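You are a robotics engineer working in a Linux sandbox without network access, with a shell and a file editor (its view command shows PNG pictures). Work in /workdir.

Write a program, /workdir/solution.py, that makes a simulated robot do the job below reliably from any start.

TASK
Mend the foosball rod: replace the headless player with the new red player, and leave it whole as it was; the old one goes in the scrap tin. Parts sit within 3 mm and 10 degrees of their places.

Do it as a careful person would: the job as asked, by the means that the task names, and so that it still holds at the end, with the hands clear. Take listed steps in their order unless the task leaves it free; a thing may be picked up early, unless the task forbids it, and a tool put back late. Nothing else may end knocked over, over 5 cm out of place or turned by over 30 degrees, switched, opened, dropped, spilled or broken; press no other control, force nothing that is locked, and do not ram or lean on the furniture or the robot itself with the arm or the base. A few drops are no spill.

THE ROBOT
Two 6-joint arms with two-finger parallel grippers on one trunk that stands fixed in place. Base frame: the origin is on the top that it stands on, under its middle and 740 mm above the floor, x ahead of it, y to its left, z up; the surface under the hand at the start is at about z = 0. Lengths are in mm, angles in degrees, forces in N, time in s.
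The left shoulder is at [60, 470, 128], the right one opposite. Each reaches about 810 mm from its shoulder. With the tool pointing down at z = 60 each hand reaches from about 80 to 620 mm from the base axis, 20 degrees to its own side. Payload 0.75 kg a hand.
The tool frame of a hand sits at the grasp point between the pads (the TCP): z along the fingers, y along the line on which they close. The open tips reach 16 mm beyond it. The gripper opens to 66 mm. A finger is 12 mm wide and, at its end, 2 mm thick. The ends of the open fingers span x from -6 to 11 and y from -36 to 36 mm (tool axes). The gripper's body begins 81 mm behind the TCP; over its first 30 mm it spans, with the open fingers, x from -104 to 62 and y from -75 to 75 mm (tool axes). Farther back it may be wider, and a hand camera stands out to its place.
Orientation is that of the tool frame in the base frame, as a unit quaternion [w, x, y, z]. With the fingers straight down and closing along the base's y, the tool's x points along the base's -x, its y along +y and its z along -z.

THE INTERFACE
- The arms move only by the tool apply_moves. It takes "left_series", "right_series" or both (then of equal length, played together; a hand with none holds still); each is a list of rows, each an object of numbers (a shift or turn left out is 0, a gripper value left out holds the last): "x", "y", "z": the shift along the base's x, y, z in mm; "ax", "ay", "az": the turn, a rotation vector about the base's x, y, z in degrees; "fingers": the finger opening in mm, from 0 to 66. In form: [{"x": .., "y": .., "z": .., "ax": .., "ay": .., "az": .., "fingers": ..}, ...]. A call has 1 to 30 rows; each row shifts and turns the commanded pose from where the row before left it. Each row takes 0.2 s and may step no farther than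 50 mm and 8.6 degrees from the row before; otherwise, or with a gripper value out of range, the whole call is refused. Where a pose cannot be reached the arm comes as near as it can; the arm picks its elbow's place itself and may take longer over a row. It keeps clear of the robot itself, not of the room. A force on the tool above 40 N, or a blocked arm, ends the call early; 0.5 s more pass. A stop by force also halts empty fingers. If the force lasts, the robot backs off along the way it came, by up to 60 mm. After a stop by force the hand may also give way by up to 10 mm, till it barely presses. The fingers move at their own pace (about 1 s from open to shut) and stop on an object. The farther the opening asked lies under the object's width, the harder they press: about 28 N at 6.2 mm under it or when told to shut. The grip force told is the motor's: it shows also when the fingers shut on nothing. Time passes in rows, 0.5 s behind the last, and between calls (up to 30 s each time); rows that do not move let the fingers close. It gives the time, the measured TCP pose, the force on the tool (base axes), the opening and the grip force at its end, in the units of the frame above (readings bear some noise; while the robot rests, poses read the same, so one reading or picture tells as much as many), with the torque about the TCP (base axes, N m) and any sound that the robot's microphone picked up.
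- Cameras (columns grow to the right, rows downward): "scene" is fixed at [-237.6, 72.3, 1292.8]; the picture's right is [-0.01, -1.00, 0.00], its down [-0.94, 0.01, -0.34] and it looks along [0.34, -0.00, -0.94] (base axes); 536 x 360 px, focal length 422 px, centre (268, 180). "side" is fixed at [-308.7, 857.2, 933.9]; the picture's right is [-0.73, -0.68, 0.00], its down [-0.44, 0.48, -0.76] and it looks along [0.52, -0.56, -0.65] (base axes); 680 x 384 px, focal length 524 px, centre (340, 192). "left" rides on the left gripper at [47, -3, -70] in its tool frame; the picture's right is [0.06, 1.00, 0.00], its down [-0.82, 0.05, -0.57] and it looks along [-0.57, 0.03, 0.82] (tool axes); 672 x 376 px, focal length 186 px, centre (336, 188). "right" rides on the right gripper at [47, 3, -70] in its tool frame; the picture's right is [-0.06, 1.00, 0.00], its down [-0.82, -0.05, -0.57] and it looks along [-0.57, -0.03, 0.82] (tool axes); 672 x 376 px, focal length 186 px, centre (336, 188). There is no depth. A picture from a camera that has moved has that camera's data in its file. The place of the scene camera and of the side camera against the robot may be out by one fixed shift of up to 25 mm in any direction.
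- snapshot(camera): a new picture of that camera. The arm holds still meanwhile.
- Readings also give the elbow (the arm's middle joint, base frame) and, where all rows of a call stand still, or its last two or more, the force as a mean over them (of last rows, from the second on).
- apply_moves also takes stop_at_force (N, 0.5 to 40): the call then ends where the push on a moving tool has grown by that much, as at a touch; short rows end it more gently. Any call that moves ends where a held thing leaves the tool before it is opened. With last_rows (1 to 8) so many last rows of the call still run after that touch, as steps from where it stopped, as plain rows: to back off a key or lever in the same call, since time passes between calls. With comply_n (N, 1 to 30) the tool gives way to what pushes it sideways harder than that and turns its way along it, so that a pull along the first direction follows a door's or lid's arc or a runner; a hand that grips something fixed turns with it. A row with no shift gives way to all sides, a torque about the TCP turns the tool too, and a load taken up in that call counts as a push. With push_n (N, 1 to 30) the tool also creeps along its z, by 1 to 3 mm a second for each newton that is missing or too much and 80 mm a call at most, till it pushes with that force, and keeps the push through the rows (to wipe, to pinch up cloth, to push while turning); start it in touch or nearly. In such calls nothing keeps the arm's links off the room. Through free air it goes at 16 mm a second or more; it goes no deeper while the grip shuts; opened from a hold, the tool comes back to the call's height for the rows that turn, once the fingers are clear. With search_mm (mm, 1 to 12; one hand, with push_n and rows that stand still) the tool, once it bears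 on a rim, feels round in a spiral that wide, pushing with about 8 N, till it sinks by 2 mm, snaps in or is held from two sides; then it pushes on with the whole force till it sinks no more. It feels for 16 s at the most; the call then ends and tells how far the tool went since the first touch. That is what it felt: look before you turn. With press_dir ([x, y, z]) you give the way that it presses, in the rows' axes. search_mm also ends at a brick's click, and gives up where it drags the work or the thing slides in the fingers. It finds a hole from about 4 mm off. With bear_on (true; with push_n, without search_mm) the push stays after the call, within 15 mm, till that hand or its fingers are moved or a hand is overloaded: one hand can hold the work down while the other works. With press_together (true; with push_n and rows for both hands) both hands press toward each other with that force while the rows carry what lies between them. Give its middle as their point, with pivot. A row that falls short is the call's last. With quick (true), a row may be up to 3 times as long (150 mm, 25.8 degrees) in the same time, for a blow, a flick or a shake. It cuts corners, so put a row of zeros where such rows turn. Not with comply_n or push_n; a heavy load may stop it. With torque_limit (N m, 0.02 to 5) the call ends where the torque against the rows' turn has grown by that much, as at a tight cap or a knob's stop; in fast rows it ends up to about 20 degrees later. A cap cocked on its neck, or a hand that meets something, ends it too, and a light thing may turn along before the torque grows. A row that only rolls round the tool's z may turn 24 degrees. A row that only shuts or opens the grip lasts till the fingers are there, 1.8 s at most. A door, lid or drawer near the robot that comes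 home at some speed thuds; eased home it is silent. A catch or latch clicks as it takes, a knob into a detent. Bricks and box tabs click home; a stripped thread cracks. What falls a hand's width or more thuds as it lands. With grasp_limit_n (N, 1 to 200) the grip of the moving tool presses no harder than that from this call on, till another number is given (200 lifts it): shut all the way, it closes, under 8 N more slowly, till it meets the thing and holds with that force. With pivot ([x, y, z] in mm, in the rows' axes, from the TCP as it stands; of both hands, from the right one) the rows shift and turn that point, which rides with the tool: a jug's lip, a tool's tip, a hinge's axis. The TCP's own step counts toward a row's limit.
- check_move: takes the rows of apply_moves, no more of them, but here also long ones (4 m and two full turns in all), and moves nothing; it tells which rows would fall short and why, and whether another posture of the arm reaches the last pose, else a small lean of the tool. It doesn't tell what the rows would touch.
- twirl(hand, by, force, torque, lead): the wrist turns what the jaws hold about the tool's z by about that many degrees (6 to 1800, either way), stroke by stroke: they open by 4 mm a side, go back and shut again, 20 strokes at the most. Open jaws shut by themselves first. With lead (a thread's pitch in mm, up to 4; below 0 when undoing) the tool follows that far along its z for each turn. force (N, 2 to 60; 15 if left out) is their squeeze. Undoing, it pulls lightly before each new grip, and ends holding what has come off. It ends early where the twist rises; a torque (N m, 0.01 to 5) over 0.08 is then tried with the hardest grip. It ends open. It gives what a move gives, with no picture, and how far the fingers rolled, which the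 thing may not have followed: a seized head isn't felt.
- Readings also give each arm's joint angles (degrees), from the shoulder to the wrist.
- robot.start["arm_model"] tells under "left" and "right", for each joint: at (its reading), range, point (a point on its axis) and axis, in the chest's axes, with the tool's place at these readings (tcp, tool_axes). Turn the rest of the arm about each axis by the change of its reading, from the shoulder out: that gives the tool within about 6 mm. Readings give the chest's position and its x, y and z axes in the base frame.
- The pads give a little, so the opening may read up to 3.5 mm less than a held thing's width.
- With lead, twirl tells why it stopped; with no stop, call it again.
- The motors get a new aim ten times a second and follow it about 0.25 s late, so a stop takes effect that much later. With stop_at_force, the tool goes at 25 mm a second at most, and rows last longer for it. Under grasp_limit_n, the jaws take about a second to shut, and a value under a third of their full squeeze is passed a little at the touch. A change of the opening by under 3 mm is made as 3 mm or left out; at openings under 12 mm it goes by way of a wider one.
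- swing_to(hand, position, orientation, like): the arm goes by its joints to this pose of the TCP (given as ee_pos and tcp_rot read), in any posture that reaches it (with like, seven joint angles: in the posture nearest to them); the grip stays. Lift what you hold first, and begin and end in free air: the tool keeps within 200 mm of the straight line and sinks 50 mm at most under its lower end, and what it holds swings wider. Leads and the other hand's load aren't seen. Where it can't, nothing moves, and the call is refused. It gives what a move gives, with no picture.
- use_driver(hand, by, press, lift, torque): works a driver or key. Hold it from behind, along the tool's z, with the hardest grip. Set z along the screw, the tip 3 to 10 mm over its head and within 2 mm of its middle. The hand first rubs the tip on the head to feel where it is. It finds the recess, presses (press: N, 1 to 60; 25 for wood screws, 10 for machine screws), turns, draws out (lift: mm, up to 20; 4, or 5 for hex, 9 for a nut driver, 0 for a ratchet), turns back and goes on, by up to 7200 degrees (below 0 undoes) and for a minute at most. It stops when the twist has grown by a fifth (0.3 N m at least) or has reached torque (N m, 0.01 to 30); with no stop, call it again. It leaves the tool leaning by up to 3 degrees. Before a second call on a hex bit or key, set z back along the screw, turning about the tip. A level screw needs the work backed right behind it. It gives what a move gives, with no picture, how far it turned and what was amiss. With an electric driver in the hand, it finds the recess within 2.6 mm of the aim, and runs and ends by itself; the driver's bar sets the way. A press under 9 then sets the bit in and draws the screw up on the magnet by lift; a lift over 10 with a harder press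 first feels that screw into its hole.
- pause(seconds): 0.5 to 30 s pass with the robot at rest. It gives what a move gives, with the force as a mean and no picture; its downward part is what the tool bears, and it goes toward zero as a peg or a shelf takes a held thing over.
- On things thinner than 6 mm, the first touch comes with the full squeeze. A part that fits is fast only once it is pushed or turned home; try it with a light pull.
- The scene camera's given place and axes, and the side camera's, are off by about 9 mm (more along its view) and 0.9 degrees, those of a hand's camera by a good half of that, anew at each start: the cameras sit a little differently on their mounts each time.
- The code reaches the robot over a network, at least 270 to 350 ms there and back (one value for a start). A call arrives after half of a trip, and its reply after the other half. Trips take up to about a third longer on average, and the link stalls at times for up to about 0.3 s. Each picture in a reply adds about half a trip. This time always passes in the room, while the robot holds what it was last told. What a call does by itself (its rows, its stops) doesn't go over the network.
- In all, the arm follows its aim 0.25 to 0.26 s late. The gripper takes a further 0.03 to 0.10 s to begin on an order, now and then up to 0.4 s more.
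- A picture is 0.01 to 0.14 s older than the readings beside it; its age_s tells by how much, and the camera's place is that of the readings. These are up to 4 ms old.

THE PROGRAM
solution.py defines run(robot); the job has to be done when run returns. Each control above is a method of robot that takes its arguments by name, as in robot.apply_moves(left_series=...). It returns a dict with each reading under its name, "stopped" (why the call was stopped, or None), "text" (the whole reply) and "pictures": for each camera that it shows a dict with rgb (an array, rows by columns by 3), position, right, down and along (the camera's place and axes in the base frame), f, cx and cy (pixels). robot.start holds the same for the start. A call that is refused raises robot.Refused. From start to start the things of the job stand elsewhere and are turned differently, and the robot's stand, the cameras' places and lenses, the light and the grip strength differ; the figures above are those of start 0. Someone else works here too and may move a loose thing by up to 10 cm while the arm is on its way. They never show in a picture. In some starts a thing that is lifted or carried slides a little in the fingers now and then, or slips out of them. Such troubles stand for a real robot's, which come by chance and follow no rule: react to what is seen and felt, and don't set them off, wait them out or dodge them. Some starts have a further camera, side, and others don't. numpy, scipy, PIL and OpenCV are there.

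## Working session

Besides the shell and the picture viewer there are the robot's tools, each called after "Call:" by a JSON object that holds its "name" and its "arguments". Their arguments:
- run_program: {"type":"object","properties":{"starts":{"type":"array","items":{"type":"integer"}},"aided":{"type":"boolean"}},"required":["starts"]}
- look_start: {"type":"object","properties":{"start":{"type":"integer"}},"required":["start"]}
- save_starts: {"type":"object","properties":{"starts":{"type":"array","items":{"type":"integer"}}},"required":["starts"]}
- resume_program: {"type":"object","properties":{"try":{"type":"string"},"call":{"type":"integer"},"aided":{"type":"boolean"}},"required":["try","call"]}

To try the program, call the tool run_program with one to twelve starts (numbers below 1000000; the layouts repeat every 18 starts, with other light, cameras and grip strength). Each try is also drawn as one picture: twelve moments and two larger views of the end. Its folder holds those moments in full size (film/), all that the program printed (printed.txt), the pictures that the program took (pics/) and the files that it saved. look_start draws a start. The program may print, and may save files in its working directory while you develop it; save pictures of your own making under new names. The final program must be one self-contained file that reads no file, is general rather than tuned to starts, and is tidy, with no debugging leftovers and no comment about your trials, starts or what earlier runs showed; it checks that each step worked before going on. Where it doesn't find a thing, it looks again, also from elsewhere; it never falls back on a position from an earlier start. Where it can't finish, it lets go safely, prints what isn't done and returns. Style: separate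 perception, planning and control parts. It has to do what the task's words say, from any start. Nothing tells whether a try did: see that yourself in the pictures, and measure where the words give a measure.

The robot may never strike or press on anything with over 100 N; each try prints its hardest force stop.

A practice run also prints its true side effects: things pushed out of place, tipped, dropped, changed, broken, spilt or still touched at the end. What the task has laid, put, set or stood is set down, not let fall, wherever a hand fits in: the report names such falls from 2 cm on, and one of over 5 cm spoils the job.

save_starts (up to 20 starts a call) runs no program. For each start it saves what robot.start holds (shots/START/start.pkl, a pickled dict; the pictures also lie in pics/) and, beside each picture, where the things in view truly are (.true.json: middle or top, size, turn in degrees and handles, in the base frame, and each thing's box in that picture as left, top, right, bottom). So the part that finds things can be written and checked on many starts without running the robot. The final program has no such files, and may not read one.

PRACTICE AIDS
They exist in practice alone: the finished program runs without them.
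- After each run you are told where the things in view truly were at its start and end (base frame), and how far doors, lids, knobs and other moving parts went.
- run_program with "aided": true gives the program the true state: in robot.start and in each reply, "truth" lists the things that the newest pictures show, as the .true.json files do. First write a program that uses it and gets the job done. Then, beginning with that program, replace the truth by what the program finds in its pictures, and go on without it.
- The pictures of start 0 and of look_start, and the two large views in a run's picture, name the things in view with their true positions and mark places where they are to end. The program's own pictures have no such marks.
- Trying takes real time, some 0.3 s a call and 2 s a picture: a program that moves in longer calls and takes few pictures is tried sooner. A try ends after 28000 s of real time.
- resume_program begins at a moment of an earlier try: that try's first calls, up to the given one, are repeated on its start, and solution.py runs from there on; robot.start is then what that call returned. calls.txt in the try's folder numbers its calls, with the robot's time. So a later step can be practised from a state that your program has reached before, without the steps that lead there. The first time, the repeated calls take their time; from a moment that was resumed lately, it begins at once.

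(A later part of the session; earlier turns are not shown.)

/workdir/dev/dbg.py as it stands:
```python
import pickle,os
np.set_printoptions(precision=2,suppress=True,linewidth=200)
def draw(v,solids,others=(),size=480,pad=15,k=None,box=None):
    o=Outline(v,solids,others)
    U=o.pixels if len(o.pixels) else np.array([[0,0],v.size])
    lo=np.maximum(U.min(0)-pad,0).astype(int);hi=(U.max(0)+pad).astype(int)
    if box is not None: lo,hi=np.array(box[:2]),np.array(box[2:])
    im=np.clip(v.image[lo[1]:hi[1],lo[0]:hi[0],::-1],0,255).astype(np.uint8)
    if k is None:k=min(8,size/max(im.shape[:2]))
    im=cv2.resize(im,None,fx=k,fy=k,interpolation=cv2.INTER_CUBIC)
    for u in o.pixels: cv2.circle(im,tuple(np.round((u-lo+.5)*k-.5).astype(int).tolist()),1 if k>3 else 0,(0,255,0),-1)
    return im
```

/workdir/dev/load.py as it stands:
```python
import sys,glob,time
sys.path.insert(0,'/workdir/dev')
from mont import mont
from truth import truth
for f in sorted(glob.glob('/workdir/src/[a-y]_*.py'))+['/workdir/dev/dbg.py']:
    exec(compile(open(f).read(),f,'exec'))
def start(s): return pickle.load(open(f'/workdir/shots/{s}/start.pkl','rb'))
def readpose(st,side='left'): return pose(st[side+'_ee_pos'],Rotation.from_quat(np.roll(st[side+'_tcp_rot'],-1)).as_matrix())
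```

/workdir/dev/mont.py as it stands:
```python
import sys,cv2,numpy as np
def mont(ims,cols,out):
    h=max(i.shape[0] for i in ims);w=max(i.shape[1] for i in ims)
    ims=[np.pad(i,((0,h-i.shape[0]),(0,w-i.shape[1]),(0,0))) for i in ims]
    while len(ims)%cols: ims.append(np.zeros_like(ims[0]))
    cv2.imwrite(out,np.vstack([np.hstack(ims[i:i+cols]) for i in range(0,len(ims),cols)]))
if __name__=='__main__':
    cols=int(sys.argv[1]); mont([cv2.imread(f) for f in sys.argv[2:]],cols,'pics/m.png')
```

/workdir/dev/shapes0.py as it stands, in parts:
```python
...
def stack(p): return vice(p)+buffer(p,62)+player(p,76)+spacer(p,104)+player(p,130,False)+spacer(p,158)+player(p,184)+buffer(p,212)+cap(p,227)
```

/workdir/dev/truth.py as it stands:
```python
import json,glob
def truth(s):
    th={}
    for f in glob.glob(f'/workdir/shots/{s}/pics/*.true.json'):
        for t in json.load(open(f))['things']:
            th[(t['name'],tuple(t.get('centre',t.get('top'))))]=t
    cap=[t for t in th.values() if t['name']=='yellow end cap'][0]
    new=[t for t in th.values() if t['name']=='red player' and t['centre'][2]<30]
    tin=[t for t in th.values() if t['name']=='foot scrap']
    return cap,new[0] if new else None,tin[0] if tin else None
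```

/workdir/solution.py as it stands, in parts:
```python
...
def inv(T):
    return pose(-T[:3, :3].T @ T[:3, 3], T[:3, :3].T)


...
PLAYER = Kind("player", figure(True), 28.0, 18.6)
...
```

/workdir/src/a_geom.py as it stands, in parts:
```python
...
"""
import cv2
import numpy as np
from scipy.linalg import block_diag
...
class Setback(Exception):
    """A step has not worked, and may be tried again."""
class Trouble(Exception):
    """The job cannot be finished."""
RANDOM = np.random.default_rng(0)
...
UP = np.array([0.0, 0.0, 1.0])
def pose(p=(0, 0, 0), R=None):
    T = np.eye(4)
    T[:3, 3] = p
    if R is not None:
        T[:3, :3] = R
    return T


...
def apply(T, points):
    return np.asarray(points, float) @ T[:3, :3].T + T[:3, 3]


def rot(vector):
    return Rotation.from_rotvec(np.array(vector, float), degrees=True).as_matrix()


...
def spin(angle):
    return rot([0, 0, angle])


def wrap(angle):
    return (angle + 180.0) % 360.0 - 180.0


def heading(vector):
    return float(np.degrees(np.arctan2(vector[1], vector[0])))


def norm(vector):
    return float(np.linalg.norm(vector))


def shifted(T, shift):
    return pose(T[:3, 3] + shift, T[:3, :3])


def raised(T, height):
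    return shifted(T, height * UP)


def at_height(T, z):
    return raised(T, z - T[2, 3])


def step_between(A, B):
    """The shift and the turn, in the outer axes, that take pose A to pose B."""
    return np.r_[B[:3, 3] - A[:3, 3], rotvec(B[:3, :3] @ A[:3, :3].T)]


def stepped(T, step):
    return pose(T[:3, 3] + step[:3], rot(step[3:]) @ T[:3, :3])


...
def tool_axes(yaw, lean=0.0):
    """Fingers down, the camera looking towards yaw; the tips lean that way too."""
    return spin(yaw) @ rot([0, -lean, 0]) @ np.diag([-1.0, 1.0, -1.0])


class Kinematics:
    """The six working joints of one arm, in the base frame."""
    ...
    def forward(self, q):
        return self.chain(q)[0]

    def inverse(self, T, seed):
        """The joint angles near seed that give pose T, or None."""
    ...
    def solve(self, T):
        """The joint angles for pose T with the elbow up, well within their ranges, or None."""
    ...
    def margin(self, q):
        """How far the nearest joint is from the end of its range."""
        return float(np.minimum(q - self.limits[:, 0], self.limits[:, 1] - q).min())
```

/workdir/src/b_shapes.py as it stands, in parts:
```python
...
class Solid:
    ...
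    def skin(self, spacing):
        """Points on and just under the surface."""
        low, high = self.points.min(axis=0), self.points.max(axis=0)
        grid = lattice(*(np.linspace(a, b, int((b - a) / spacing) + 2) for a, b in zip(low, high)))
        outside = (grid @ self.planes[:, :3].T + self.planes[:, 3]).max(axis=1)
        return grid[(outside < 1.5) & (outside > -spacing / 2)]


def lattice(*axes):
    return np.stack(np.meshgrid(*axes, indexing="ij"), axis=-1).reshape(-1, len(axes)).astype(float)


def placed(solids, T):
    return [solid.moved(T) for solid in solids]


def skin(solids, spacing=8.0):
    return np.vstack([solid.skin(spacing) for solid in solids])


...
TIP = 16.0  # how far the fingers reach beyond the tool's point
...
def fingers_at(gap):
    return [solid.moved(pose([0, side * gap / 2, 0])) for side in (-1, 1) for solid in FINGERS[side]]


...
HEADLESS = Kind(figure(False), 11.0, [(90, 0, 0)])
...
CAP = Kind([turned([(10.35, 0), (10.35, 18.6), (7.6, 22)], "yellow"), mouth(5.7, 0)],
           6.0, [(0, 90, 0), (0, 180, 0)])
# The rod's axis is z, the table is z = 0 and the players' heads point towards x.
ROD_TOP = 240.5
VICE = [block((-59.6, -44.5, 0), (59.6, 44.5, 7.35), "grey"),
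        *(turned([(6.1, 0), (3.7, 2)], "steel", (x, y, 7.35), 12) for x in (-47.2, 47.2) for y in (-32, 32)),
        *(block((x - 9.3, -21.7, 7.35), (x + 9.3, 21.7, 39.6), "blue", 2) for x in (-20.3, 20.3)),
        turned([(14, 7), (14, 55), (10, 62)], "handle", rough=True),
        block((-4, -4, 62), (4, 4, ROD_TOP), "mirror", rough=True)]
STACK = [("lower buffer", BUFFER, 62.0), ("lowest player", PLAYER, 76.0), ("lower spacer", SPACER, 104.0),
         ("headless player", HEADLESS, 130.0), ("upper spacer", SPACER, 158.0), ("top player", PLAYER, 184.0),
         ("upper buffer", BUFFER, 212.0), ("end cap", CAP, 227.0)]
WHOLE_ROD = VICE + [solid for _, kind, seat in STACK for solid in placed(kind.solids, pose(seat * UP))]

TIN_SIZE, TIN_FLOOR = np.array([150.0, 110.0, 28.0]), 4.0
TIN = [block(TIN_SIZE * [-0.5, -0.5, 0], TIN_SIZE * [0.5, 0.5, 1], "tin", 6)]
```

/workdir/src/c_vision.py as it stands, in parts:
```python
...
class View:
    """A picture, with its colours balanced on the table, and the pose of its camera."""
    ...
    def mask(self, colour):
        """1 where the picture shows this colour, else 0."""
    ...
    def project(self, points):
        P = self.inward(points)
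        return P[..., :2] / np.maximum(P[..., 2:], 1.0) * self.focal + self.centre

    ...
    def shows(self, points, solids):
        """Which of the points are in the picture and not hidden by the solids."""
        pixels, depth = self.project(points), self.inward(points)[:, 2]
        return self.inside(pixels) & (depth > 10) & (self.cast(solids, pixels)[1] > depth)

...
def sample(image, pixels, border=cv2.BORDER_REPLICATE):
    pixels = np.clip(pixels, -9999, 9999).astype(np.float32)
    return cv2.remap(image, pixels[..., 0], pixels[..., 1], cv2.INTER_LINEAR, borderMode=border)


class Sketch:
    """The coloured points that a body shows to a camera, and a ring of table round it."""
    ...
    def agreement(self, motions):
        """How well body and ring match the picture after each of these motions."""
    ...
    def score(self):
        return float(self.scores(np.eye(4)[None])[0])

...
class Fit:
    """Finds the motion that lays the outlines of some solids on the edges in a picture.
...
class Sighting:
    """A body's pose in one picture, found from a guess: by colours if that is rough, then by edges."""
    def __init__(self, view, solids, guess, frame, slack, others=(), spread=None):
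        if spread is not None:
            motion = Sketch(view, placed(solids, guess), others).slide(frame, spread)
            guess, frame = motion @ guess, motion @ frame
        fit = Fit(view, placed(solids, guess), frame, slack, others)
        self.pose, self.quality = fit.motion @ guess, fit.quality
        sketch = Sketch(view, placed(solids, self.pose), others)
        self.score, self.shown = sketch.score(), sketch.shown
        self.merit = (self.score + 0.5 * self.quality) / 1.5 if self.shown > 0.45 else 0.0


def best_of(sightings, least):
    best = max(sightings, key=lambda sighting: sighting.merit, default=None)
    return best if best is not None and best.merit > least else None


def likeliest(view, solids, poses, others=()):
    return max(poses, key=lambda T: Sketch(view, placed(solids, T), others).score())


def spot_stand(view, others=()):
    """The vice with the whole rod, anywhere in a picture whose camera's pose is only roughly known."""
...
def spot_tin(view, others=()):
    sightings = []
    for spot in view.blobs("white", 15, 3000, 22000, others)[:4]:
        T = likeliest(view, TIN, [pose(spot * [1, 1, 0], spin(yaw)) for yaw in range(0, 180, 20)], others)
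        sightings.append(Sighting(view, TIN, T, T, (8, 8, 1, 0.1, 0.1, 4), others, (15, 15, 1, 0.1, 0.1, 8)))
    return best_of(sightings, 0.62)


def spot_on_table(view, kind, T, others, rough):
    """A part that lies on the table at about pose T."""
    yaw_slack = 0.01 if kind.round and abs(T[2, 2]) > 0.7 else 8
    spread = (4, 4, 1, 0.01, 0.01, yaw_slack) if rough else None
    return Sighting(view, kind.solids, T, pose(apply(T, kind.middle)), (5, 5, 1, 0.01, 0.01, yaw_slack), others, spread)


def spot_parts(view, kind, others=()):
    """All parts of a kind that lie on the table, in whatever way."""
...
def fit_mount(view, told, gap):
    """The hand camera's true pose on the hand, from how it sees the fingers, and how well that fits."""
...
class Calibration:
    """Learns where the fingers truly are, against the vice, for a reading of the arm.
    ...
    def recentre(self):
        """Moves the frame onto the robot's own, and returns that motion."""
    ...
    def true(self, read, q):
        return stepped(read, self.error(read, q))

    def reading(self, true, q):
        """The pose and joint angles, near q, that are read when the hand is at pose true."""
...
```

View /workdir/pics/m.png

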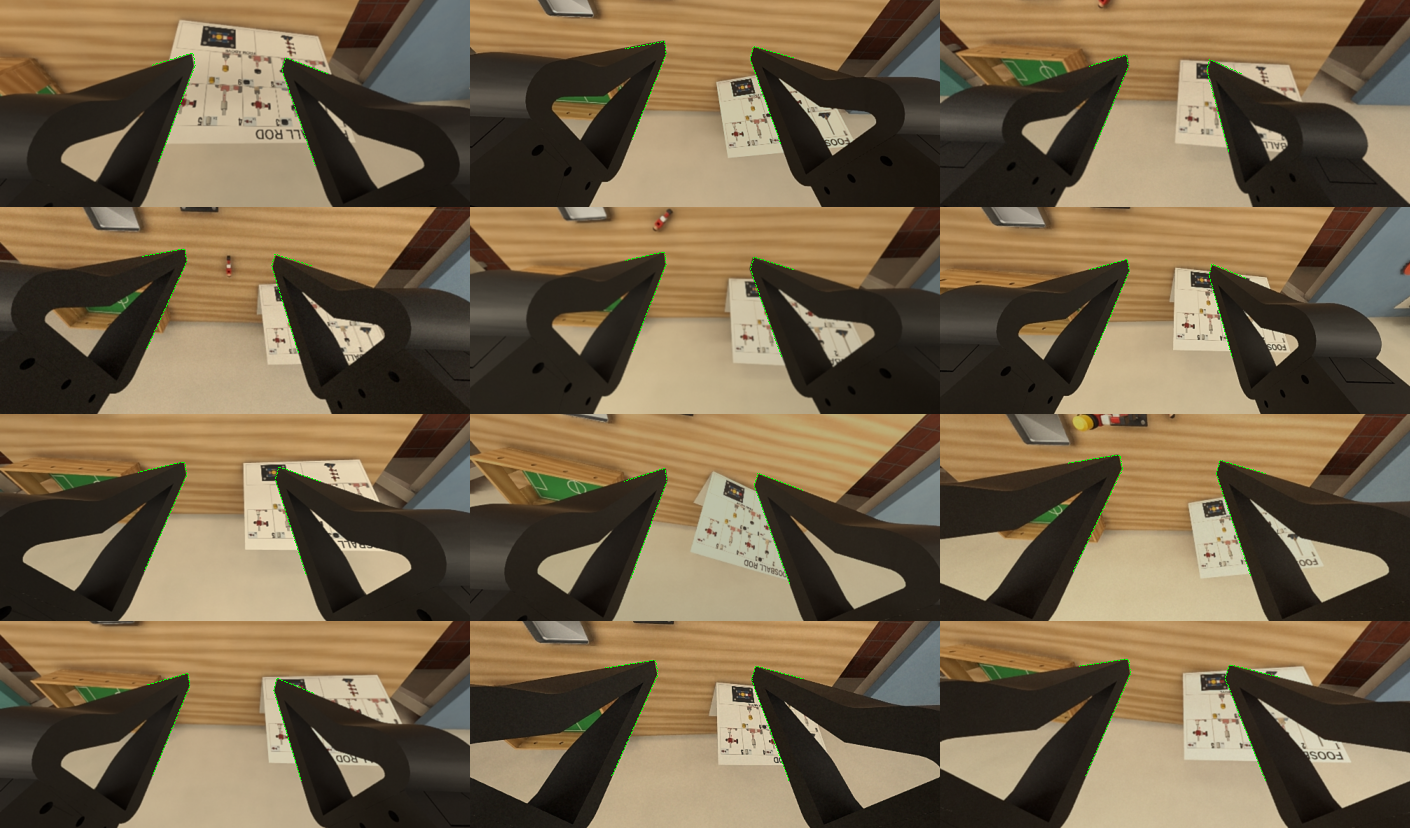

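```bash
cd /workdir && cat > dev/t14.py <<'E'
exec(open('/workdir/dev/load.py').read())
for s in range(int(sys.argv[1]),58,2):
    st=start(s);cap,new,tin=truth(s);line='%2d'%s;t=time.time()
    for cam in ('scene','side','left'):
        v=View(st['pictures'][cam]);oth=[]
        if cam=='left':
            R=readpose(st);m,q=fit_mount(v,inv(R)@v.pose,66.);v.pose=R@m;oth=placed(fingers_at(66),R)
        a=spot_stand(v,oth)
        line+=' |%s '%cam[:2]
        if a: 
            line+='%.2f/%.2f %3d %4d'%(a.score,a.quality,norm(apply(a.pose,[0,0,150])[:2]-cap['centre'][:2]),wrap(heading(a.pose[:3,0])+90));oth=oth+placed(WHOLE_ROD,a.pose)
        else: line+=' '*18
        b=spot_tin(v,oth);line+=' T'+('%.2f %3d'%(b.merit,norm(b.pose[:2,3]-tin['top'][:2])) if b else ' '*8)
        c=spot_parts(v,PLAYER,oth);line+=' P'+''.join('[%.2f %3d %4d %d]'%(x.merit,norm(apply(x.pose,[-12,0,14])[:2]-new['centre'][:2]),wrap(heading(x.pose[:3,0])-new['yaw']),x.pose[2,2]>.7) for x in c).ljust(17)
    print(line,'%.1f'%(time.time()-t),flush=True)
E
export OMP_NUM_THREADS=1 OPENBLAS_NUM_THREADS=1; python3 dev/t14.py 0 > /tmp/a.txt & python3 dev/t14.py 1 > /tmp/b.txt; wait; cat /tmp/a.txt /tmp/b.txt | sort -n
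```

```text
 0 |sc 0.73/0.93  14    0 T0.93  19 P[0.83  14    0 1] |si 0.60/0.83  27    0 T0.72  51 P                  |le                    T         P                  5.9
 1 |sc 0.70/0.95  17    0 T0.81  19 P[0.81  19    0 1] |si 0.53/0.67  16    1 T0.74  26 P                  |le 0.74/0.85  20    0 T0.75  55 P[0.79  34    0 1] 6.8
 2 |sc 0.73/0.91  25    0 T0.90  23 P[0.83  25    0 1] |si 0.77/0.95  17    0 T0.81  16 P[0.90  10    0 1] |le 0.70/0.82  37    4 T         P[0.84  59    4 0] 6.3
 3 |sc 0.49/0.66  28    0 T0.95  36 P[0.73  30    0 1] |si 0.80/0.93  19    0 T0.69  32 P[0.88  10    0 1] |le 0.50/0.49  41    6 T0.70  78 P[0.87  45    6 1] 4.6
 4 |sc 0.67/0.95   9   -1 T0.82   8 P[0.80   7   -1 1] |si 0.71/0.87  12    0 T0.71  12 P[0.85  18    0 1] |le 0.81/0.88  15    0 T0.91  61 P                  6.5
 5 |sc 0.70/0.90  17    0 T0.87  17 P[0.82  20    0 1] |si                    T0.66   6 P[0.61  10   -4 1] |le 0.71/0.82   9    0 T         P[0.87  12    2 1] 5.8
 6 |sc 0.64/0.83  13    1 T0.75  25 P[0.65 705  -21 0] |si 0.67/0.93   2    0 T0.85   1 P[0.74  12   -1 1] |le 0.78/0.88   4    1 T0.85  10 P[0.92   0    2 1] 6.4
 7 |sc 0.70/0.90  32    0 T0.88  31 P[0.81  35    0 1] |si 0.74/0.96  26    0 T0.63 676 P[0.84  14    0 1] |le 0.77/0.87  10    2 T0.84  22 P[0.82  15    2 1] 6.6
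 8 |sc 0.76/0.95  23   -1 T0.93  21 P[0.84  21    0 1] |si 0.54/0.72  33    1 T0.72  28 P                  |le 0.80/0.87  18    0 T0.94  66 P                  6.4
 9 |sc 0.65/0.89  23    0 T0.71  33 P[0.85  18   -1 1] |si 0.77/0.96   9    0 T0.73   9 P[0.82  12    0 1] |le                    T         P[0.84  14   -1 1] 5.7
10 |sc 0.63/0.87  25    0 T0.96  24 P[0.83  25    0 1] |si 0.61/0.83  21    0 T0.76  22 P                  |le                    T0.84  28 P[0.91  14   -1 1] 4.6
11 |sc 0.56/0.83  10    0 T0.95   5 P[0.75   9    0 1] |si 0.83/0.96  14    0 T0.83  12 P                  |le 0.79/0.89   7    3 T0.82   8 P[0.87  24    5 1] 5.9
12 |sc 0.74/0.92  16    0 T0.70  27 P[0.87  22   -2 1] |si 0.77/0.95  14    0 T0.95  12 P[0.85  14    0 1] |le                    T0.73  76 P                  4.2
13 |sc 0.63/0.95  10   -1 T         P                  |si 0.56/0.90  21    0 T0.65  21 P                  |le 0.76/0.84   4    0 T0.81  14 P                  5.2
14 |sc 0.75/0.93  31    0 T0.79  34 P[0.88  32   -1 1] |si 0.72/0.96  15    0 T0.78  14 P[0.80  14   -1 1] |le 0.76/0.84  22   -1 T0.77  46 P[0.79  33   -1 1] 6.4
15 |sc 0.77/0.90  16    0 T0.92  21 P[0.88  17    0 1] |si 0.71/0.96  11    0 T0.78  23 P[0.59  27  -15 1] |le                    T0.78  57 P                  4.4
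16 |sc 0.58/0.83   7    0 T0.97   7 P[0.72   8    0 1] |si 0.66/0.83  24    0 T0.71  35 P                  |le 0.76/0.86   4   -1 T0.82  10 P[0.87   7   -1 1] 5.1
17 |sc 0.74/0.91  18    0 T0.92  16 P[0.83  18   -1 1] |si 0.70/0.92   9    0 T         P[0.91   7    0 1] |le 0.77/0.87  22   -6 T0.83  55 P[0.91  22   -6 1] 6.7
18 |sc 0.70/0.91   7    0 T0.70  24 P[0.80  22    0 1] |si 0.61/0.89  16    0 T0.70  28 P[0.75  14    0 1] |le                    T0.98  81 P                  5.1
19 |sc 0.72/0.94   7    0 T0.74   6 P                  |si 0.63/0.89  35    0 T0.65  46 P[0.77  28    0 1] |le 0.70/0.84  28    0 T0.69  63 P[0.85  39   -1 1] 6.0
20 |sc 0.74/0.93  36    0 T0.84  33 P[0.87  29    0 1] |si 0.63/0.95  12    0 T         P                  |le                    T         P[0.73  56    3 0] 5.9
21 |sc 0.72/0.93  41   -1 T0.79  35 P[0.82  34    0 1] |si 0.73/0.91  10    0 T0.72  11 P[0.84  10    0 1] |le 0.51/0.44  45    6 T0.76  81 P[0.84  50    5 1] 6.6
22 |sc 0.57/0.85   6    0 T0.93   9 P[0.74   3    0 1] |si 0.72/0.95   9    0 T0.78  11 P[0.86  12    0 1] |le 0.75/0.83  17    0 T0.89  59 P                  6.1
23 |sc 0.76/0.93   8    0 T0.85   6 P[0.82   8    0 1] |si 0.46/0.75  22    0 T         P[0.85  28    3 1] |le                    T         P[0.81  10    2 1] 5.2
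24 |sc 0.71/0.95  23    0 T0.76  18 P                  |si 0.69/0.93  19    0 T0.87  17 P[0.82  23   -1 1] |le 0.71/0.87   4    1 T0.83  15 P[0.90   2    2 1] 7.0
25 |sc 0.64/0.78  27    1 T0.80  28 P[0.84  26    0 1] |si 0.57/0.87  13    0 T0.76  13 P[0.80  16    0 1] |le 0.81/0.88   8    2 T0.86  20 P[0.90  12    2 1] 6.7
26 |sc 0.67/0.92  26    0 T0.79  22 P[0.82  30    0 1] |si 0.74/0.96  17    0 T0.77  15 P[0.83   4    0 1] |le 0.84/0.90  19    1 T0.89  64 P                  6.6
27 |sc 0.68/0.94  20    0 T0.84  22 P[0.78  14    0 1] |si 0.57/0.88   1    0 T0.68 608 P[0.79  16    1 1] |le                    T         P[0.82  18   -2 1] 6.2
28 |sc 0.67/0.89  13    0 T0.81  18 P[0.83  21    0 1] |si 0.52/0.59  18    0 T0.83  18 P[0.79  23    0 1] |le                    T0.84  20 P[0.94  10   -1 1] 7.1
29 |sc 0.72/0.94  32    0 T0.92  39 P                  |si 0.59/0.88  17    0 T0.92  20 P                  |le 0.72/0.85  10    3 T0.83  10 P[0.91  27    4 1] 8.0
30 |sc 0.72/0.93  22    0 T         P[0.86  13    0 1] |si 0.72/0.96  20    0 T         P[0.85  19   -1 1] |le                    T         P                  8.3
31 |sc 0.74/0.94  10    0 T0.93   9 P[0.81  15    0 1] |si 0.68/0.87   7    0 T0.75   8 P                  |le 0.79/0.85   8   -1 T0.80  26 P                  11.0
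32 |sc 0.68/0.91  28    0 T0.82  30 P[0.83  25    0 1] |si 0.70/0.96  24    0 T0.72  20 P[0.77  26   -1 1] |le 0.77/0.82  21   -1 T0.79  44 P[0.81  29   -1 1] 11.9
33 |sc 0.73/0.89   8    0 T0.91   9 P[0.82   8    0 1] |si 0.74/0.95   2    0 T0.85   8 P[0.83  13   -1 1] |le                    T0.76  62 P                  9.9
34 |sc 0.63/0.86  30    0 T0.94  35 P[0.77  31    0 1] |si 0.77/0.95  12    0 T0.72  15 P[0.87   9    0 1] |le 0.80/0.88   6   -1 T0.83  12 P[0.87   9    0 1] 9.9
35 |sc 0.72/0.95  54    0 T0.74  55 P[0.86  47   -1 1] |si 0.57/0.87  15    0 T0.67  22 P                  |le 0.76/0.90  23   -5 T0.81  56 P[0.91  23   -5 1] 11.1
36 |sc 0.73/0.92   6    0 T0.71  10 P[0.80  23    0 1] |si 0.55/0.94  22   -1 T0.66 405 P[0.72  42   -1 1] |le                    T         P                  9.1
37 |sc 0.70/0.94  26    0 T         P[0.79  26    0 1] |si 0.59/0.85  22    0 T0.82  24 P[0.75  16    0 1] |le 0.78/0.86  29    0 T0.71  62 P[0.88  39   -1 1] 11.3
38 |sc 0.76/0.95  14    0 T         P[0.90  10    0 1] |si 0.56/0.85  17    0 T0.75  24 P[0.81  15    0 1] |le 0.67/0.83  38    4 T         P[0.87  61    4 1] 9.8
39 |sc 0.69/0.97   8    0 T0.75  19 P[0.82  29    0 1] |si 0.75/0.93  39    0 T0.74  50 P                  |le                    T0.67  91 P[0.80  54    6 1] 9.4
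40 |sc 0.74/0.94   7    0 T0.79  25 P[0.86   4    0 1] |si 0.74/0.96  16    0 T0.84  17 P[0.86   6    0 1][0.60 279  107 0] |le 0.77/0.83  17    0 T0.78  77 P                  12.1
41 |sc 0.70/0.90  28    0 T0.93  33 P[0.84  32    0 1] |si 0.67/0.93  11    0 T0.84   9 P                  |le 0.78/0.88  12    1 T0.84  24 P[0.89  12    1 1] 9.3
42 |sc 0.70/0.95  37    0 T0.73  42 P[0.86  24    1 1] |si 0.59/0.85  12    0 T0.94  11 P[0.79  13    1 1] |le 0.76/0.86   6    1 T0.84  15 P[0.89   0    2 1] 7.9
43 |sc 0.79/0.95   4    0 T0.84   1 P[0.83   7    0 1] |si 0.72/0.96  16    0 T0.75  11 P                  |le 0.79/0.85  11    2 T0.83  26 P[0.85  18    2 1] 10.9
44 |sc 0.67/0.95  26   -1 T0.73  23 P[0.82  18    0 1] |si 0.56/0.85  35    0 T0.74 394 P[0.77  41    0 1] |le 0.72/0.82  19    1 T0.83  70 P                  8.1
45 |sc 0.43/0.73   6    0 T0.71  12 P[0.86  12    0 1] |si 0.74/0.95   4    0 T0.86   6 P[0.80   9    0 1] |le                    T         P[0.82  16   -1 1] 7.3
46 |sc 0.69/0.91  13    0 T0.93  16 P[0.82  13    0 1] |si                    T         P[0.72  20    4 1] |le                    T         P[0.88   7   -1 1] 9.7
47 |sc 0.71/0.93  27    0 T0.85  30 P[0.83  21    0 1] |si 0.71/0.90  14    0 T0.76  23 P                  |le 0.79/0.87  10    4 T0.82  11 P[0.93  29    5 1] 7.3
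48 |sc 0.75/0.96  18    0 T0.77  21 P[0.77  22    0 1] |si 0.71/0.94  22    0 T0.65  35 P[0.87  20    0 1] |le                    T0.74  72 P                  5.0
49 |sc 0.70/0.97  15    0 T0.78  11 P[0.81  20   -1 1] |si                    T0.70  28 P                  |le 0.76/0.87   5    0 T0.81  23 P                  6.7
50 |sc 0.73/0.93  28    0 T0.87  41 P[0.87  25    0 1] |si 0.65/0.91  17    0 T0.83  13 P[0.73  28    0 1] |le 0.74/0.86  22   -2 T0.79  50 P[0.83  32   -2 1] 9.1
51 |sc 0.74/0.93  20    0 T0.95  26 P[0.81  24    0 1] |si 0.76/0.92  26    0 T0.70  32 P[0.84  20    0 1] |le 0.60/0.55  31    5 T0.72  60 P                  5.5
52 |sc 0.74/0.95   4   -1 T0.67  12 P[0.84  20    0 1] |si 0.71/0.97   9    0 T         P[0.88   5    0 1] |le 0.57/0.50  13   -1 T0.81   9 P[0.88   6    0 1] 7.5
53 |sc 0.53/0.85   2    0 T0.97  12 P                  |si 0.57/0.86  25    0 T         P                  |le 0.69/0.85  22   -6 T0.82  54 P[0.88  24   -6 1] 8.4
54 |sc 0.64/0.86  15    0 T0.76  28 P                  |si 0.74/0.94  13    0 T0.79   7 P[0.87  15   -1 1] |le                    T         P                  9.8
55 |sc 0.56/0.87  20    0 T0.94  16 P                  |si 0.78/0.92  18    0 T0.72  17 P                  |le 0.79/0.86  28    0 T0.71  59 P[0.89  38   -1 1] 11.7
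56 |sc 0.72/0.90  18    0 T0.93  11 P[0.84  18    0 1] |si 0.73/0.93  17    0 T0.84  20 P[0.85  24    0 1] |le 0.74/0.83  39    4 T         P[0.78  64    4 0] 10.5
57 |sc 0.78/0.95  20    0 T0.87  24 P[0.89  28    0 1] |si 0.73/0.90  11    0 T0.82  11 P[0.81  13    0 1] |le                    T0.78 982 P[0.79  54    7 1] 10.8
```

```bash
cd /workdir && rm -f src/e_arm.py && cat > src/d_world.py <<'E'


class Part:
    """One part. place is "rod", "table", "hand" or "tin", or None while it is lost."""

    def __init__(self, name, kind, T, place):
        self.name, self.kind, self.pose, self.place = name, kind, T, place
        self.in_hand = None

    def solids(self):
        return placed(self.kind.solids, self.pose)

    def middle(self):
        return apply(self.pose, self.kind.middle)

    def upright(self):
        return self.pose[2, 2] > 0.9


class Bench:
    """What is known of the things on the table."""

    CELL, CORNER, SHAPE = 10.0, np.array([-200.0, -800.0]), (95, 161)

    def __init__(self, stand):
        self.stand, self.tin = stand, None
        self.stack = [Part(name, kind, raised(stand, seat), "rod") for name, kind, seat in STACK]
        self.new = Part("new player", PLAYER, stand, None)
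        self.cells = np.c_[lattice(*map(range, self.SHAPE)) * self.CELL + self.CORNER, np.zeros(np.prod(self.SHAPE))]
        self.bare, self.pale = np.zeros((2, *self.SHAPE), bool)
        self.tall = np.zeros((0, 3))

    def shift(self, motion):
        self.stand = motion @ self.stand
        for part in self.stack:
            part.pose = motion @ part.pose

    def parts(self, *places):
        return [part for part in [*self.stack, self.new] if part.place in places]

    def rod(self, but=None):
        return placed(VICE, self.stand) + [s for part in self.parts("rod") if part is not but for s in part.solids()]

    def beside_rod(self, but=None):
        solids = [s for part in self.parts("table", "tin") if part is not but for s in part.solids()]
        return solids + (placed(TIN, self.tin) if self.tin is not None else [])

    def next_seat(self, but=None):
        """The height of the top of what is on the rod."""
        return STACK[len([part for part in self.parts("rod") if part is not but])][2]

    def obstacles(self, but=None):
        points = [apply(self.stand, VICE_SKIN), self.tall]
        points += [apply(part.pose, part.kind.skin) for part in self.parts("rod", "table") if part is not but]
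        return np.vstack(points + ([apply(self.tin, TIN_RIM)] if self.tin is not None else []))

    def chart(self, views):
        """Notes where the table is bare, and takes large pale things on it for tall ones."""
        for view, others in views:
            shown = view.shows(self.cells, others) & (np.linalg.norm(self.cells - view.pose[:3, 3], axis=1) < 800)
            pixels = view.project(self.cells).reshape(*self.SHAPE, 2)
            self.bare |= shown.reshape(self.SHAPE) & (sample(view.mask("wood"), pixels) > 0.9)
            self.pale |= shown.reshape(self.SHAPE) & (sample(view.mask("white"), pixels) > 0.5)
        tall = self.pale & ~self.bare
        tall &= (np.linalg.norm(self.cells - self.tin[:3, 3], axis=1) > 130).reshape(self.SHAPE)
        tall = cv2.morphologyEx(np.uint8(tall), cv2.MORPH_CLOSE, np.ones((3, 3), np.uint8))
        tall = cv2.morphologyEx(tall, cv2.MORPH_OPEN, np.ones((6, 6), np.uint8))
        edge = self.cells[(tall > cv2.erode(tall, np.ones((3, 3), np.uint8))).ravel()][::3]
        self.tall = (edge[:, None] + np.arange(10, 280, 30)[:, None] * UP).reshape(-1, 3)

    def bare_share(self, spot, radius):
        return self.bare.ravel()[np.linalg.norm(self.cells[:, :2] - spot[:2], axis=1) < radius].mean()


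class Eye:
    """Keeps the bench and the hand's true pose up to date with the hand's camera."""

    def __init__(self, robot, arm, calibration):
        self.robot, self.arm, self.calibration, self.bench = robot, arm, calibration, None
        self.first = View(robot.start["pictures"][arm.side])
        self.told = inv(arm.pose) @ self.first.pose
        self.mount, self.mount_quality = fit_mount(self.first, self.told, arm.gap)
        self.first.reading = arm.pose, arm.q, arm.gap

    def hand(self):
        return self.calibration.true(self.arm.pose, self.arm.q)

    def snapshot(self):
        view = View(self.robot.snapshot(camera=self.arm.side)["pictures"][self.arm.side])
        self.arm.locate(view.pose @ inv(self.told))
        view.reading = self.arm.pose, self.arm.q, self.arm.gap
        if self.mount_quality < 0.75 and self.arm.gap > 60:
            self.mount, self.mount_quality = fit_mount(view, self.told, self.arm.gap)
        return self.place_camera(view)

    def place_camera(self, view):
        read, q, gap = view.reading
        view.hand = self.calibration.true(read, q)
        view.pose, view.fingers = view.hand @ self.mount, placed(fingers_at(gap), view.hand)
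        for part in self.bench.parts("hand") if self.bench else []:
            part.pose = view.hand @ part.in_hand
        return view

    def known(self, view, but=None):
        """All solids that may stand in the picture."""
        held = [s for part in self.bench.parts("hand") if part is not but for s in part.solids()]
        return view.fingers + held + self.bench.rod(but) + self.bench.beside_rod(but)

    def look(self, rough=False):
        view = self.snapshot()
        view.anchored = self.anchor(view, rough)
        return view

    def anchor(self, view, rough):
        """Learns the hand's true pose from how the picture shows the vice and the rod."""
        rod, frame = self.bench.rod(), pose(view.hand[:3, 3])
        others = view.fingers + [s for part in self.bench.parts("hand") for s in part.solids()] + self.bench.beside_rod()
        if not view.shows(apply(self.bench.stand, [[0, 0, 7.5], [0, 0, 90]]), view.fingers).any():
            return False
        slide = Sketch(view, rod, others).slide(frame, (5, 5, 4, 3, 3, 3), 8) if rough else np.eye(4)
        slack = (8, 8, 6, 3, 3, 3) if rough else (3, 3, 3, 1, 1, 1)
        fit = Fit(view, placed(rod, slide), slide @ frame, slack, others, (8, 6, 4, 3, 2, 2))
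        if fit.quality < 0.6 or fit.count < 80:
            return False
        self.calibration.learn(*view.reading[:2], inv(fit.motion @ slide) @ view.hand, fit.information)
        self.place_camera(view)
        return True

    def meet_stand(self, view):
        """Starts the calibration on the stand, if the picture shows it."""
        seen = spot_stand(view, view.fingers)
        if seen is None or seen.quality < 0.6:
            return False
        stand = pose(apply(seen.pose, ROD_TOP * UP) * [1, 1, 0], spin(heading(seen.pose[:3, 0])))
        self.bench = Bench(stand)
        self.calibration.vice, self.calibration.sights = stand[:3, 3], []
        self.calibration.learn(*view.reading[:2], stand @ inv(seen.pose) @ view.hand, 0.3 * np.eye(6))
        return self.anchor(self.place_camera(view), False)

    def see_held(self, view, part, slack):
        """Measures how a part sits in the fingers."""
        others, guess = self.known(view, part), view.hand @ part.in_hand
        frame = pose(apply(guess, part.kind.tip * UP), view.hand[:3, :3])
        seen = Sighting(view, part.kind.solids, guess, frame, slack, others)
        if seen.quality < 0.7:
            again = Sighting(view, part.kind.solids, guess, frame, (3, 0.7, 3, 0.5, 5, 0.7), others, (4, 0.5, 4, 0.1, 10, 0.1))
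            seen = again if again.merit > seen.merit + 0.08 else seen
        if seen.quality < 0.35:
            return False
        part.pose, part.in_hand = seen.pose, inv(view.hand) @ seen.pose
        return True

    def see_on_rod(self, view, part, heights):
        """Looks for a part on the rod at about these heights."""
        others, kind = self.known(view, part), part.kind
        poses = [raised(self.bench.stand, z) for z in heights]
        guess = likeliest(view, kind.solids, poses, others)
        slack = (0.7, 0.7, 2, 0.3, 0.3, 0.01 if kind.round else 4)
        seen = Sighting(view, kind.solids, guess, guess, slack, others)
        if seen.quality < 0.45 or seen.body < 0.6:
            return False
        part.pose, part.place = seen.pose, "rod"
        return True

    def see_on_table(self, view, part):
        """Looks for a part where it was, then anywhere in the picture."""
        others = self.known(view, part)
        seen = None
        if part.place == "table":
            seen = best_of([spot_on_table(view, part.kind, part.pose, others, False)], 0.72)
        if seen is None:
            def rank(sighting):
                return sighting.merit - norm(sighting.pose[:2, 3] - part.pose[:2, 3]) / 2000
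            seen = max(spot_parts(view, part.kind, others), key=rank, default=None)
        if seen is None:
            return False
        part.pose, part.place = seen.pose, "table"
        return True

    def see_tin(self, views):
        earlier, self.bench.tin = self.bench.tin, None
        seen = best_of(filter(None, (spot_tin(view, self.known(view)) for view in views)), 0.66)
        self.bench.tin = seen.pose if seen else earlier
        return seen is not None

    def hints(self, spot):
        """Rough places at which the fixed cameras show what spot(view, others) looks for."""
        places = []
        for camera in ("scene", "side"):
            if camera in self.robot.start["pictures"]:
                view = View(self.robot.snapshot(camera=camera)["pictures"][camera])
                stand = spot_stand(view)
                if stand and self.bench:
                    view.pose = self.bench.stand @ inv(stand.pose) @ view.pose
                places += [seen.pose[:3, 3] for seen in spot(view) if seen]
        return places
E
cat > src/e_plan.py <<'E'


# ======================================================================
# Planning
# ======================================================================

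def hand_boxes(gap):
    """The hand as boxes in the tool's frame, each a low and a high corner; the fingers come first."""
    finger = [(6, 5, 2, TIP), (11, 11, -14, 2), (19, 21, -36, -14), (26, 29, -81, -36)]
    boxes = [[(-x, min(s * gap / 2, s * (gap / 2 + y)), low), (x, max(s * gap / 2, s * (gap / 2 + y)), high)]
             for x, y, low, high in finger for s in (-1, 1)]
    boxes += [[(-21, -76, -111), (21, 76, -81)], [(21, -25, -100), (62, 25, -74)],
              [(-40, -27, -145), (20, 27, -92)], [(-106, -30, -148), (-52, 30, -103)],
              [(-36, -36, -236), (36, 36, -138)]]
    return np.array(boxes, float)


def from_boxes(points, boxes):
    out = np.abs(points[:, None] - boxes.mean(axis=1)) - (boxes[:, 1] - boxes[:, 0]) / 2
    return np.linalg.norm(np.maximum(out, 0), axis=2).min(axis=1)


def from_segment(points, a, b):
    along = np.clip((points - a) @ (b - a) / ((b - a) @ (b - a)), 0, 1)
    return np.linalg.norm(points - a - along[:, None] * (b - a), axis=1)


class Space:
    """Tells how much room the arm has among the things, at one opening and with one load."""

    def __init__(self, kin, obstacles, gap, held=None):
        self.kin, self.obstacles, self.boxes, self.held = kin, obstacles, hand_boxes(gap), held
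        self.corners = np.vstack([lattice(*box.T) for box in self.boxes[6:]])
        x, y, _ = kin.shoulder
        plate = [(x + 85 * np.cos(a), y + 85 * np.sin(a), 0, 18) for a in np.arange(24) * np.pi / 12]
        column = [(x, y, z, 52) for z in range(20, 140, 25)]
        mast = [(0, 0, z, 52 if z < 110 else 26) for z in range(20, 620, 25)]
        self.own = np.array(plate + column + mast, float)

    def room(self, T, q):
        shoulder, elbow, wrist = self.kin.chain(q)[2][[1, 2, 4]]
        links = min(from_segment(self.obstacles, *link).min() for link in ((shoulder, elbow), (elbow, wrist))) - 42
        near = self.obstacles[np.linalg.norm(self.obstacles - apply(T, -100 * UP), axis=1) < 215]
        balls = np.vstack([np.c_[near, np.ones(len(near))], self.own,
                           np.c_[np.linspace(shoulder, elbow, 8), np.full(8, 28.0)]])
        points = apply(inv(T), balls[:, :3])
        distance = from_boxes(points, self.boxes)
        if self.held is not None:
            corners = self.held.kind.corners
            box = np.array([[corners.min(axis=0), corners.max(axis=0)]])
            distance = np.minimum(distance, from_boxes(apply(inv(self.held.in_hand), points), box))
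        return min(links, (distance - balls[:, 3]).min(), apply(T, self.corners)[:, 2].min(), 60.0)

    def room_at(self, T):
        q = self.kin.solve(T)
        return -1.0 if q is None else self.room(T, q)

    def room_above(self, T, height):
        """The least room on the way straight down to pose T from this height."""
        least = 60.0
        for z in np.linspace(0, height, int(height / 25) + 2):
            least = min(least, self.room_at(raised(T, z)))
            if least <= 0:
                break
        return least

    def route(self, start, q_start, goal):
        """Joint angles, the last for pose goal, between which the arm can sweep freely."""
        q_goal = self.kin.solve(goal)
        if q_goal is None:
            raise Setback("a pose is out of the arm's reach")
        ends = [(start[:3, 3], self.room(start, q_start)), (goal[:3, 3], self.room(goal, q_goal))]
        floor = min(start[2, 3], goal[2, 3], 85) - 3

        def free(a, b, slope):
            for q in np.linspace(a, b, int(self.way(a, b) / 14) + 2):
                T = self.kin.forward(q)
                need = min(28, *(room - 2 + slope * norm(T[:3, 3] - end) for end, room in ends))
                if T[2, 3] < floor or self.room(T, q) < need:
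                    return False
            return True

        if free(q_start, q_goal, 0.25):
            return [q_goal]
        for slope in (0.25, 0.1, 0.03):
            nodes = np.array([q_start, q_goal, *self.stopovers(q_start, q_goal)])
            cost, checked = self.way(nodes[:, None], nodes) + 40, set()
            for _ in range(150):
                before = dijkstra(cost, indices=1, return_predecessors=True)[1]
                if before[0] < 0:
                    break
                chain = [0]
                while chain[-1] != 1:
                    chain.append(before[chain[-1]])
                for i, j in zip(chain, chain[1:]):
                    if (i, j) not in checked and not free(nodes[i], nodes[j], slope):
                        cost[i, j] = cost[j, i] = np.inf
                        break
                    checked.add((i, j))
                else:
                    return list(nodes[chain[1:]])
        raise Setback("there is no free way for the arm")

    @staticmethod
    def way(a, b):
        """About how far the hand moves between two sets of joint angles."""
        return np.linalg.norm((a - b) * [7, 7, 6, 3, 3, 2], axis=-1)

    def stopovers(self, q_start, q_goal):
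        """Roomy postures above, beside and between the two ends of a way."""
        poses = [at_height(self.kin.forward(q), z) for q in (q_start, q_goal) for z in (110, 200, 270, 300, 330)]
        for share in np.clip(RANDOM.uniform(-0.6, 1.6, 70), 0, 1):
            T = self.kin.forward(q_start + share * (q_goal - q_start))
            T = shifted(T, [*RANDOM.uniform(-110, 110, 2), 0])
            poses.append(at_height(T, RANDOM.uniform(min(T[2, 3], 300), 345)))
        postures = [(T, self.kin.solve(T)) for T in poses]
        return [q for T, q in postures if q is not None and self.room(T, q) > 22]


def holding(point, yaw, lean=0.0):
    """The pose of the hand whose fingers end at point."""
    return pose(point, tool_axes(yaw, lean)) @ pose(-TIP * UP)


class Planner:
    """Chooses grips, places and lookouts."""

    SPARE = 22.0  # by how much the fingers open wider than a part
    SCRAP_LEAN = 35.0

    def __init__(self, kin, bench):
        self.kin, self.bench = kin, bench

    def space(self, gap, held=None, but=None):
        return Space(self.kin, self.bench.obstacles(but), gap, held)

    def yaw(self):
        return heading(self.bench.stand[:3, 0])

    def grip_on_rod(self, part):
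        """The headless player is taken aslant, as only a leaning hand reaches far enough to the tin."""
        lean = self.SCRAP_LEAN if part.kind is HEADLESS else 0.0
        grip = holding(apply(part.pose, part.kind.tip * UP), self.yaw(), lean)
        return grip if lean else at_height(grip, max(grip[2, 3], LOWEST_ON_ROD))

    def grips_on_table(self, part):
        """The grips that have room, the handiest first."""
        kind, options = part.kind, []
        point = apply(part.pose, kind.tip * UP)
        own_yaw = self.yaw() if kind.round else heading(part.pose[:3, 0])
        for turn in range(-150, 181, 30) if kind.round else (0, 180):
            for lean in (0, 15, -15, 28, -28, 40):
                for twist in (0,) if kind.round else (0, 20, -20):
                    cost = abs(turn) / 30 + (abs(lean) / 4 + 8 if lean else 0) + abs(twist) / 1.5
                    options.append((cost, holding(point, own_yaw + turn + twist, lean), abs(twist) / 2))
        ranked = []
        for cost, grip, wider in sorted(options, key=lambda option: option[0]):
            if len(ranked) >= 4 and cost > sorted(entry[0] for entry in ranked)[3]:
                break
            gap = kind.width + self.SPARE + wider
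            room = self.space(gap, but=part).room_above(grip, 55)
            if room > 4:
                ranked.append((cost + 3 * max(0.0, 16 - room), grip, gap))
        return [entry[1:] for entry in sorted(ranked, key=lambda entry: entry[0])]

    def parking(self, part, shunned=()):
        """The pose for a held part on bare table near the vice, with room to put it down and take it again."""
        bench, kind = self.bench, part.kind
        vice, shoulder = bench.stand[:3, 3], self.kin.shoulder * [1, 1, 0]
        taken = [other.middle() for other in bench.parts("table")]
        loaded, empty = self.space(kind.width + self.SPARE, part), self.space(kind.width + self.SPARE)
        body = -0 * UP if kind.round else spin(self.yaw()) @ [-12, 0, 0]
        reach = 25 if kind.round else 60

        def cost(spot):
            crowding = sum(max(0.0, 105 - norm((spot - other)[:2])) for other in taken)
            return (norm(spot - vice) + 0.6 * abs(norm(spot - shoulder) - 360) + 1.5 * crowding
                    + 150 * (1 - bench.bare_share(spot, 110)))

        spots = [vice + [x, y, 0] for x, y in lattice(*[range(-260, 261, 20)] * 2) if 100 < np.hypot(x, y) < 260]
        spots = [spot for spot in spots if bench.bare_share(spot + body, reach + 10) > 0.95
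                 and all(norm((spot - other)[:2]) > 60 for other in shunned)]
        spots.sort(key=cost)
        for least in (24, 12):
            for spot in spots:
                for turn in (0, 180):
                    T = pose(spot, spin(self.yaw() + turn))
                    if (loaded.room_above(T @ inv(part.in_hand), 55) > least
                            and empty.room_above(holding(spot + kind.tip * UP, self.yaw() + turn), 55) > least):
                        return T
        raise Trouble(f"there is no room on the table for the {part.name}")

    def scrapping(self, part):
        """The pose of the hand that sets a held part on the floor of the tin."""
        space, tin = self.space(part.kind.width + 12, part), self.bench.tin
        outward = heading(tin[:3, 3] - self.kin.shoulder)
        facing, best = part.in_hand, (6.0, None)
        level = inv(facing) @ pose(R=np.eye(3))
        own = heading(-level[:3, 0]) if abs(level[2, 0]) < 0.95 else 0.0
        for tilt in (0, 20, 35):
            for yaw in outward + np.arange(-60, 61, 15):
                turn = spin(yaw) @ rot([0, -tilt, 0]) @ spin(-own)
                corners = part.kind.corners @ turn.T
                low, high = corners.min(axis=0), corners.max(axis=0)
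                for x, y in lattice((-22, 0, 22), (-8, 8)):
                    spot = apply(tin, [x, y, TIN_FLOOR]) - [*(low + high)[:2] / 2, low[2]]
                    T = pose(spot, turn) @ level
                    merit = min(space.room_above(T, 45), 20) - tilt / 5 - abs(yaw - outward) / 60
                    if merit > best[0]:
                        best = merit, T
        if best[1] is None:
            raise Setback("the hand finds no room at the scrap tin")
        return best[1]

    def lookout(self, target, yaws, heights=(320, 295), gap=66.0):
        """A pose from which the camera looks down on target, or None."""
        space = self.space(gap) if self.bench else Space(self.kin, np.array([[0.0, 0, -500]]), gap)
        for back in (30, 110, 200):
            for yaw in yaws:
                for z in heights:
                    T = pose([*(target - spin(yaw) @ [back, 0, 0])[:2], z], tool_axes(yaw))
                    if space.room_at(T) > 25:
                        return T
        return None

    def lookouts(self, targets, heights=(320, 295)):
        """Lookouts on these places, and then on all the table within reach."""
        shoulder = self.kin.shoulder
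        inward = -np.sign(shoulder[1])
        sweep = [shoulder + spin(inward * angle) @ [out, 0, 0] for out in (330, 500) for angle in (75, 45, 15, 100)]
        for target in [*targets, *sweep]:
            outward = heading(target - shoulder)
            T = self.lookout(target, outward + np.array([0, 45, -45, 90, -90]), heights)
            if T is not None:
                yield T
E
cat > src/f_control.py <<'E'


# ======================================================================
# Control
# ======================================================================

class Friction:
    """Learns by how much each joint stays behind its aim, as it rises and as it falls."""

    USUAL = np.array([[0.2, 0.3, 0.1, 0.4, 0.5, 0.3], [-0.2, -1.8, -1.0, -0.4, -0.2, -0.3]])
    SPREAD = np.array([0.15, 0.7, 0.6, 0.25, 0.3, 0.2])
    NOISE = np.array([0.12, 0.15, 0.15, 0.2, 0.17, 0.2])

    def __init__(self):
        self.notes = [np.zeros((0, 6)) for _ in range(6)]

    @staticmethod
    def place(q):
        return q[[1, 2, 4]] / 30.0

    def learn(self, q, way, lag, run):
        for j in np.flatnonzero(way):
            usual = self.USUAL[int(way[j] < 0), j]
            note = [*self.place(q), way[j], lag[j] - usual, self.NOISE[j] * (1 if run[j] > 0.6 else 1.8)]
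            self.notes[j] = np.vstack([self.notes[j][-59:], note])

    def lead(self, q):
        lead = self.USUAL.copy()
        for j, notes in enumerate(self.notes):
            asked = np.array([[*self.place(q), way] for way in (1, -1)])
            both = np.vstack([asked, notes[:, :4]])
            near = np.exp(-0.5 * ((both[:, None, :3] - both[:, :3]) ** 2).sum(axis=2))
            K = self.SPREAD[j] ** 2 * (0.5 + 0.5 * near) * (0.7 + 0.3 * np.outer(both[:, 3], both[:, 3]))
            if len(notes):
                lead[:, j] += K[:2, 2:] @ np.linalg.solve(K[2:, 2:] + np.diag(notes[:, 5] ** 2), notes[:, 4])
        return lead


class Arm:
    """Moves one arm in the frame of its own readings, with each joint's aim leading by its friction."""

    STICKS = np.array([0.0, 0.0, 0.0, 0.4, 0.2, 0.6])

    def __init__(self, robot, side):
        self.robot, self.side = robot, side
        start = robot.start
        chest = pose(start["chest position"], np.array(start["chest axes"]).T)
        self.kin, self.friction = Kinematics(start["arm_model"][side], chest), Friction()
        self.note(start)
        self.aim = self.pose.copy()

    def note(self, reply):
        w, x, y, z = reply[self.side + "_tcp_rot"]
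        self.gap = reply[self.side + "_finger_gap"]
        self.force = np.array(reply[self.side + "_wrist_force"])
        self.q = np.array(reply[self.side + "_joint angles"])[Kinematics.JOINTS]
        self.locate(pose(reply[self.side + "_ee_pos"], Rotation.from_quat([x, y, z, w]).as_matrix()))

    def locate(self, T):
        self.pose = T
        q = self.kin.inverse(T, self.q)
        if q is not None:
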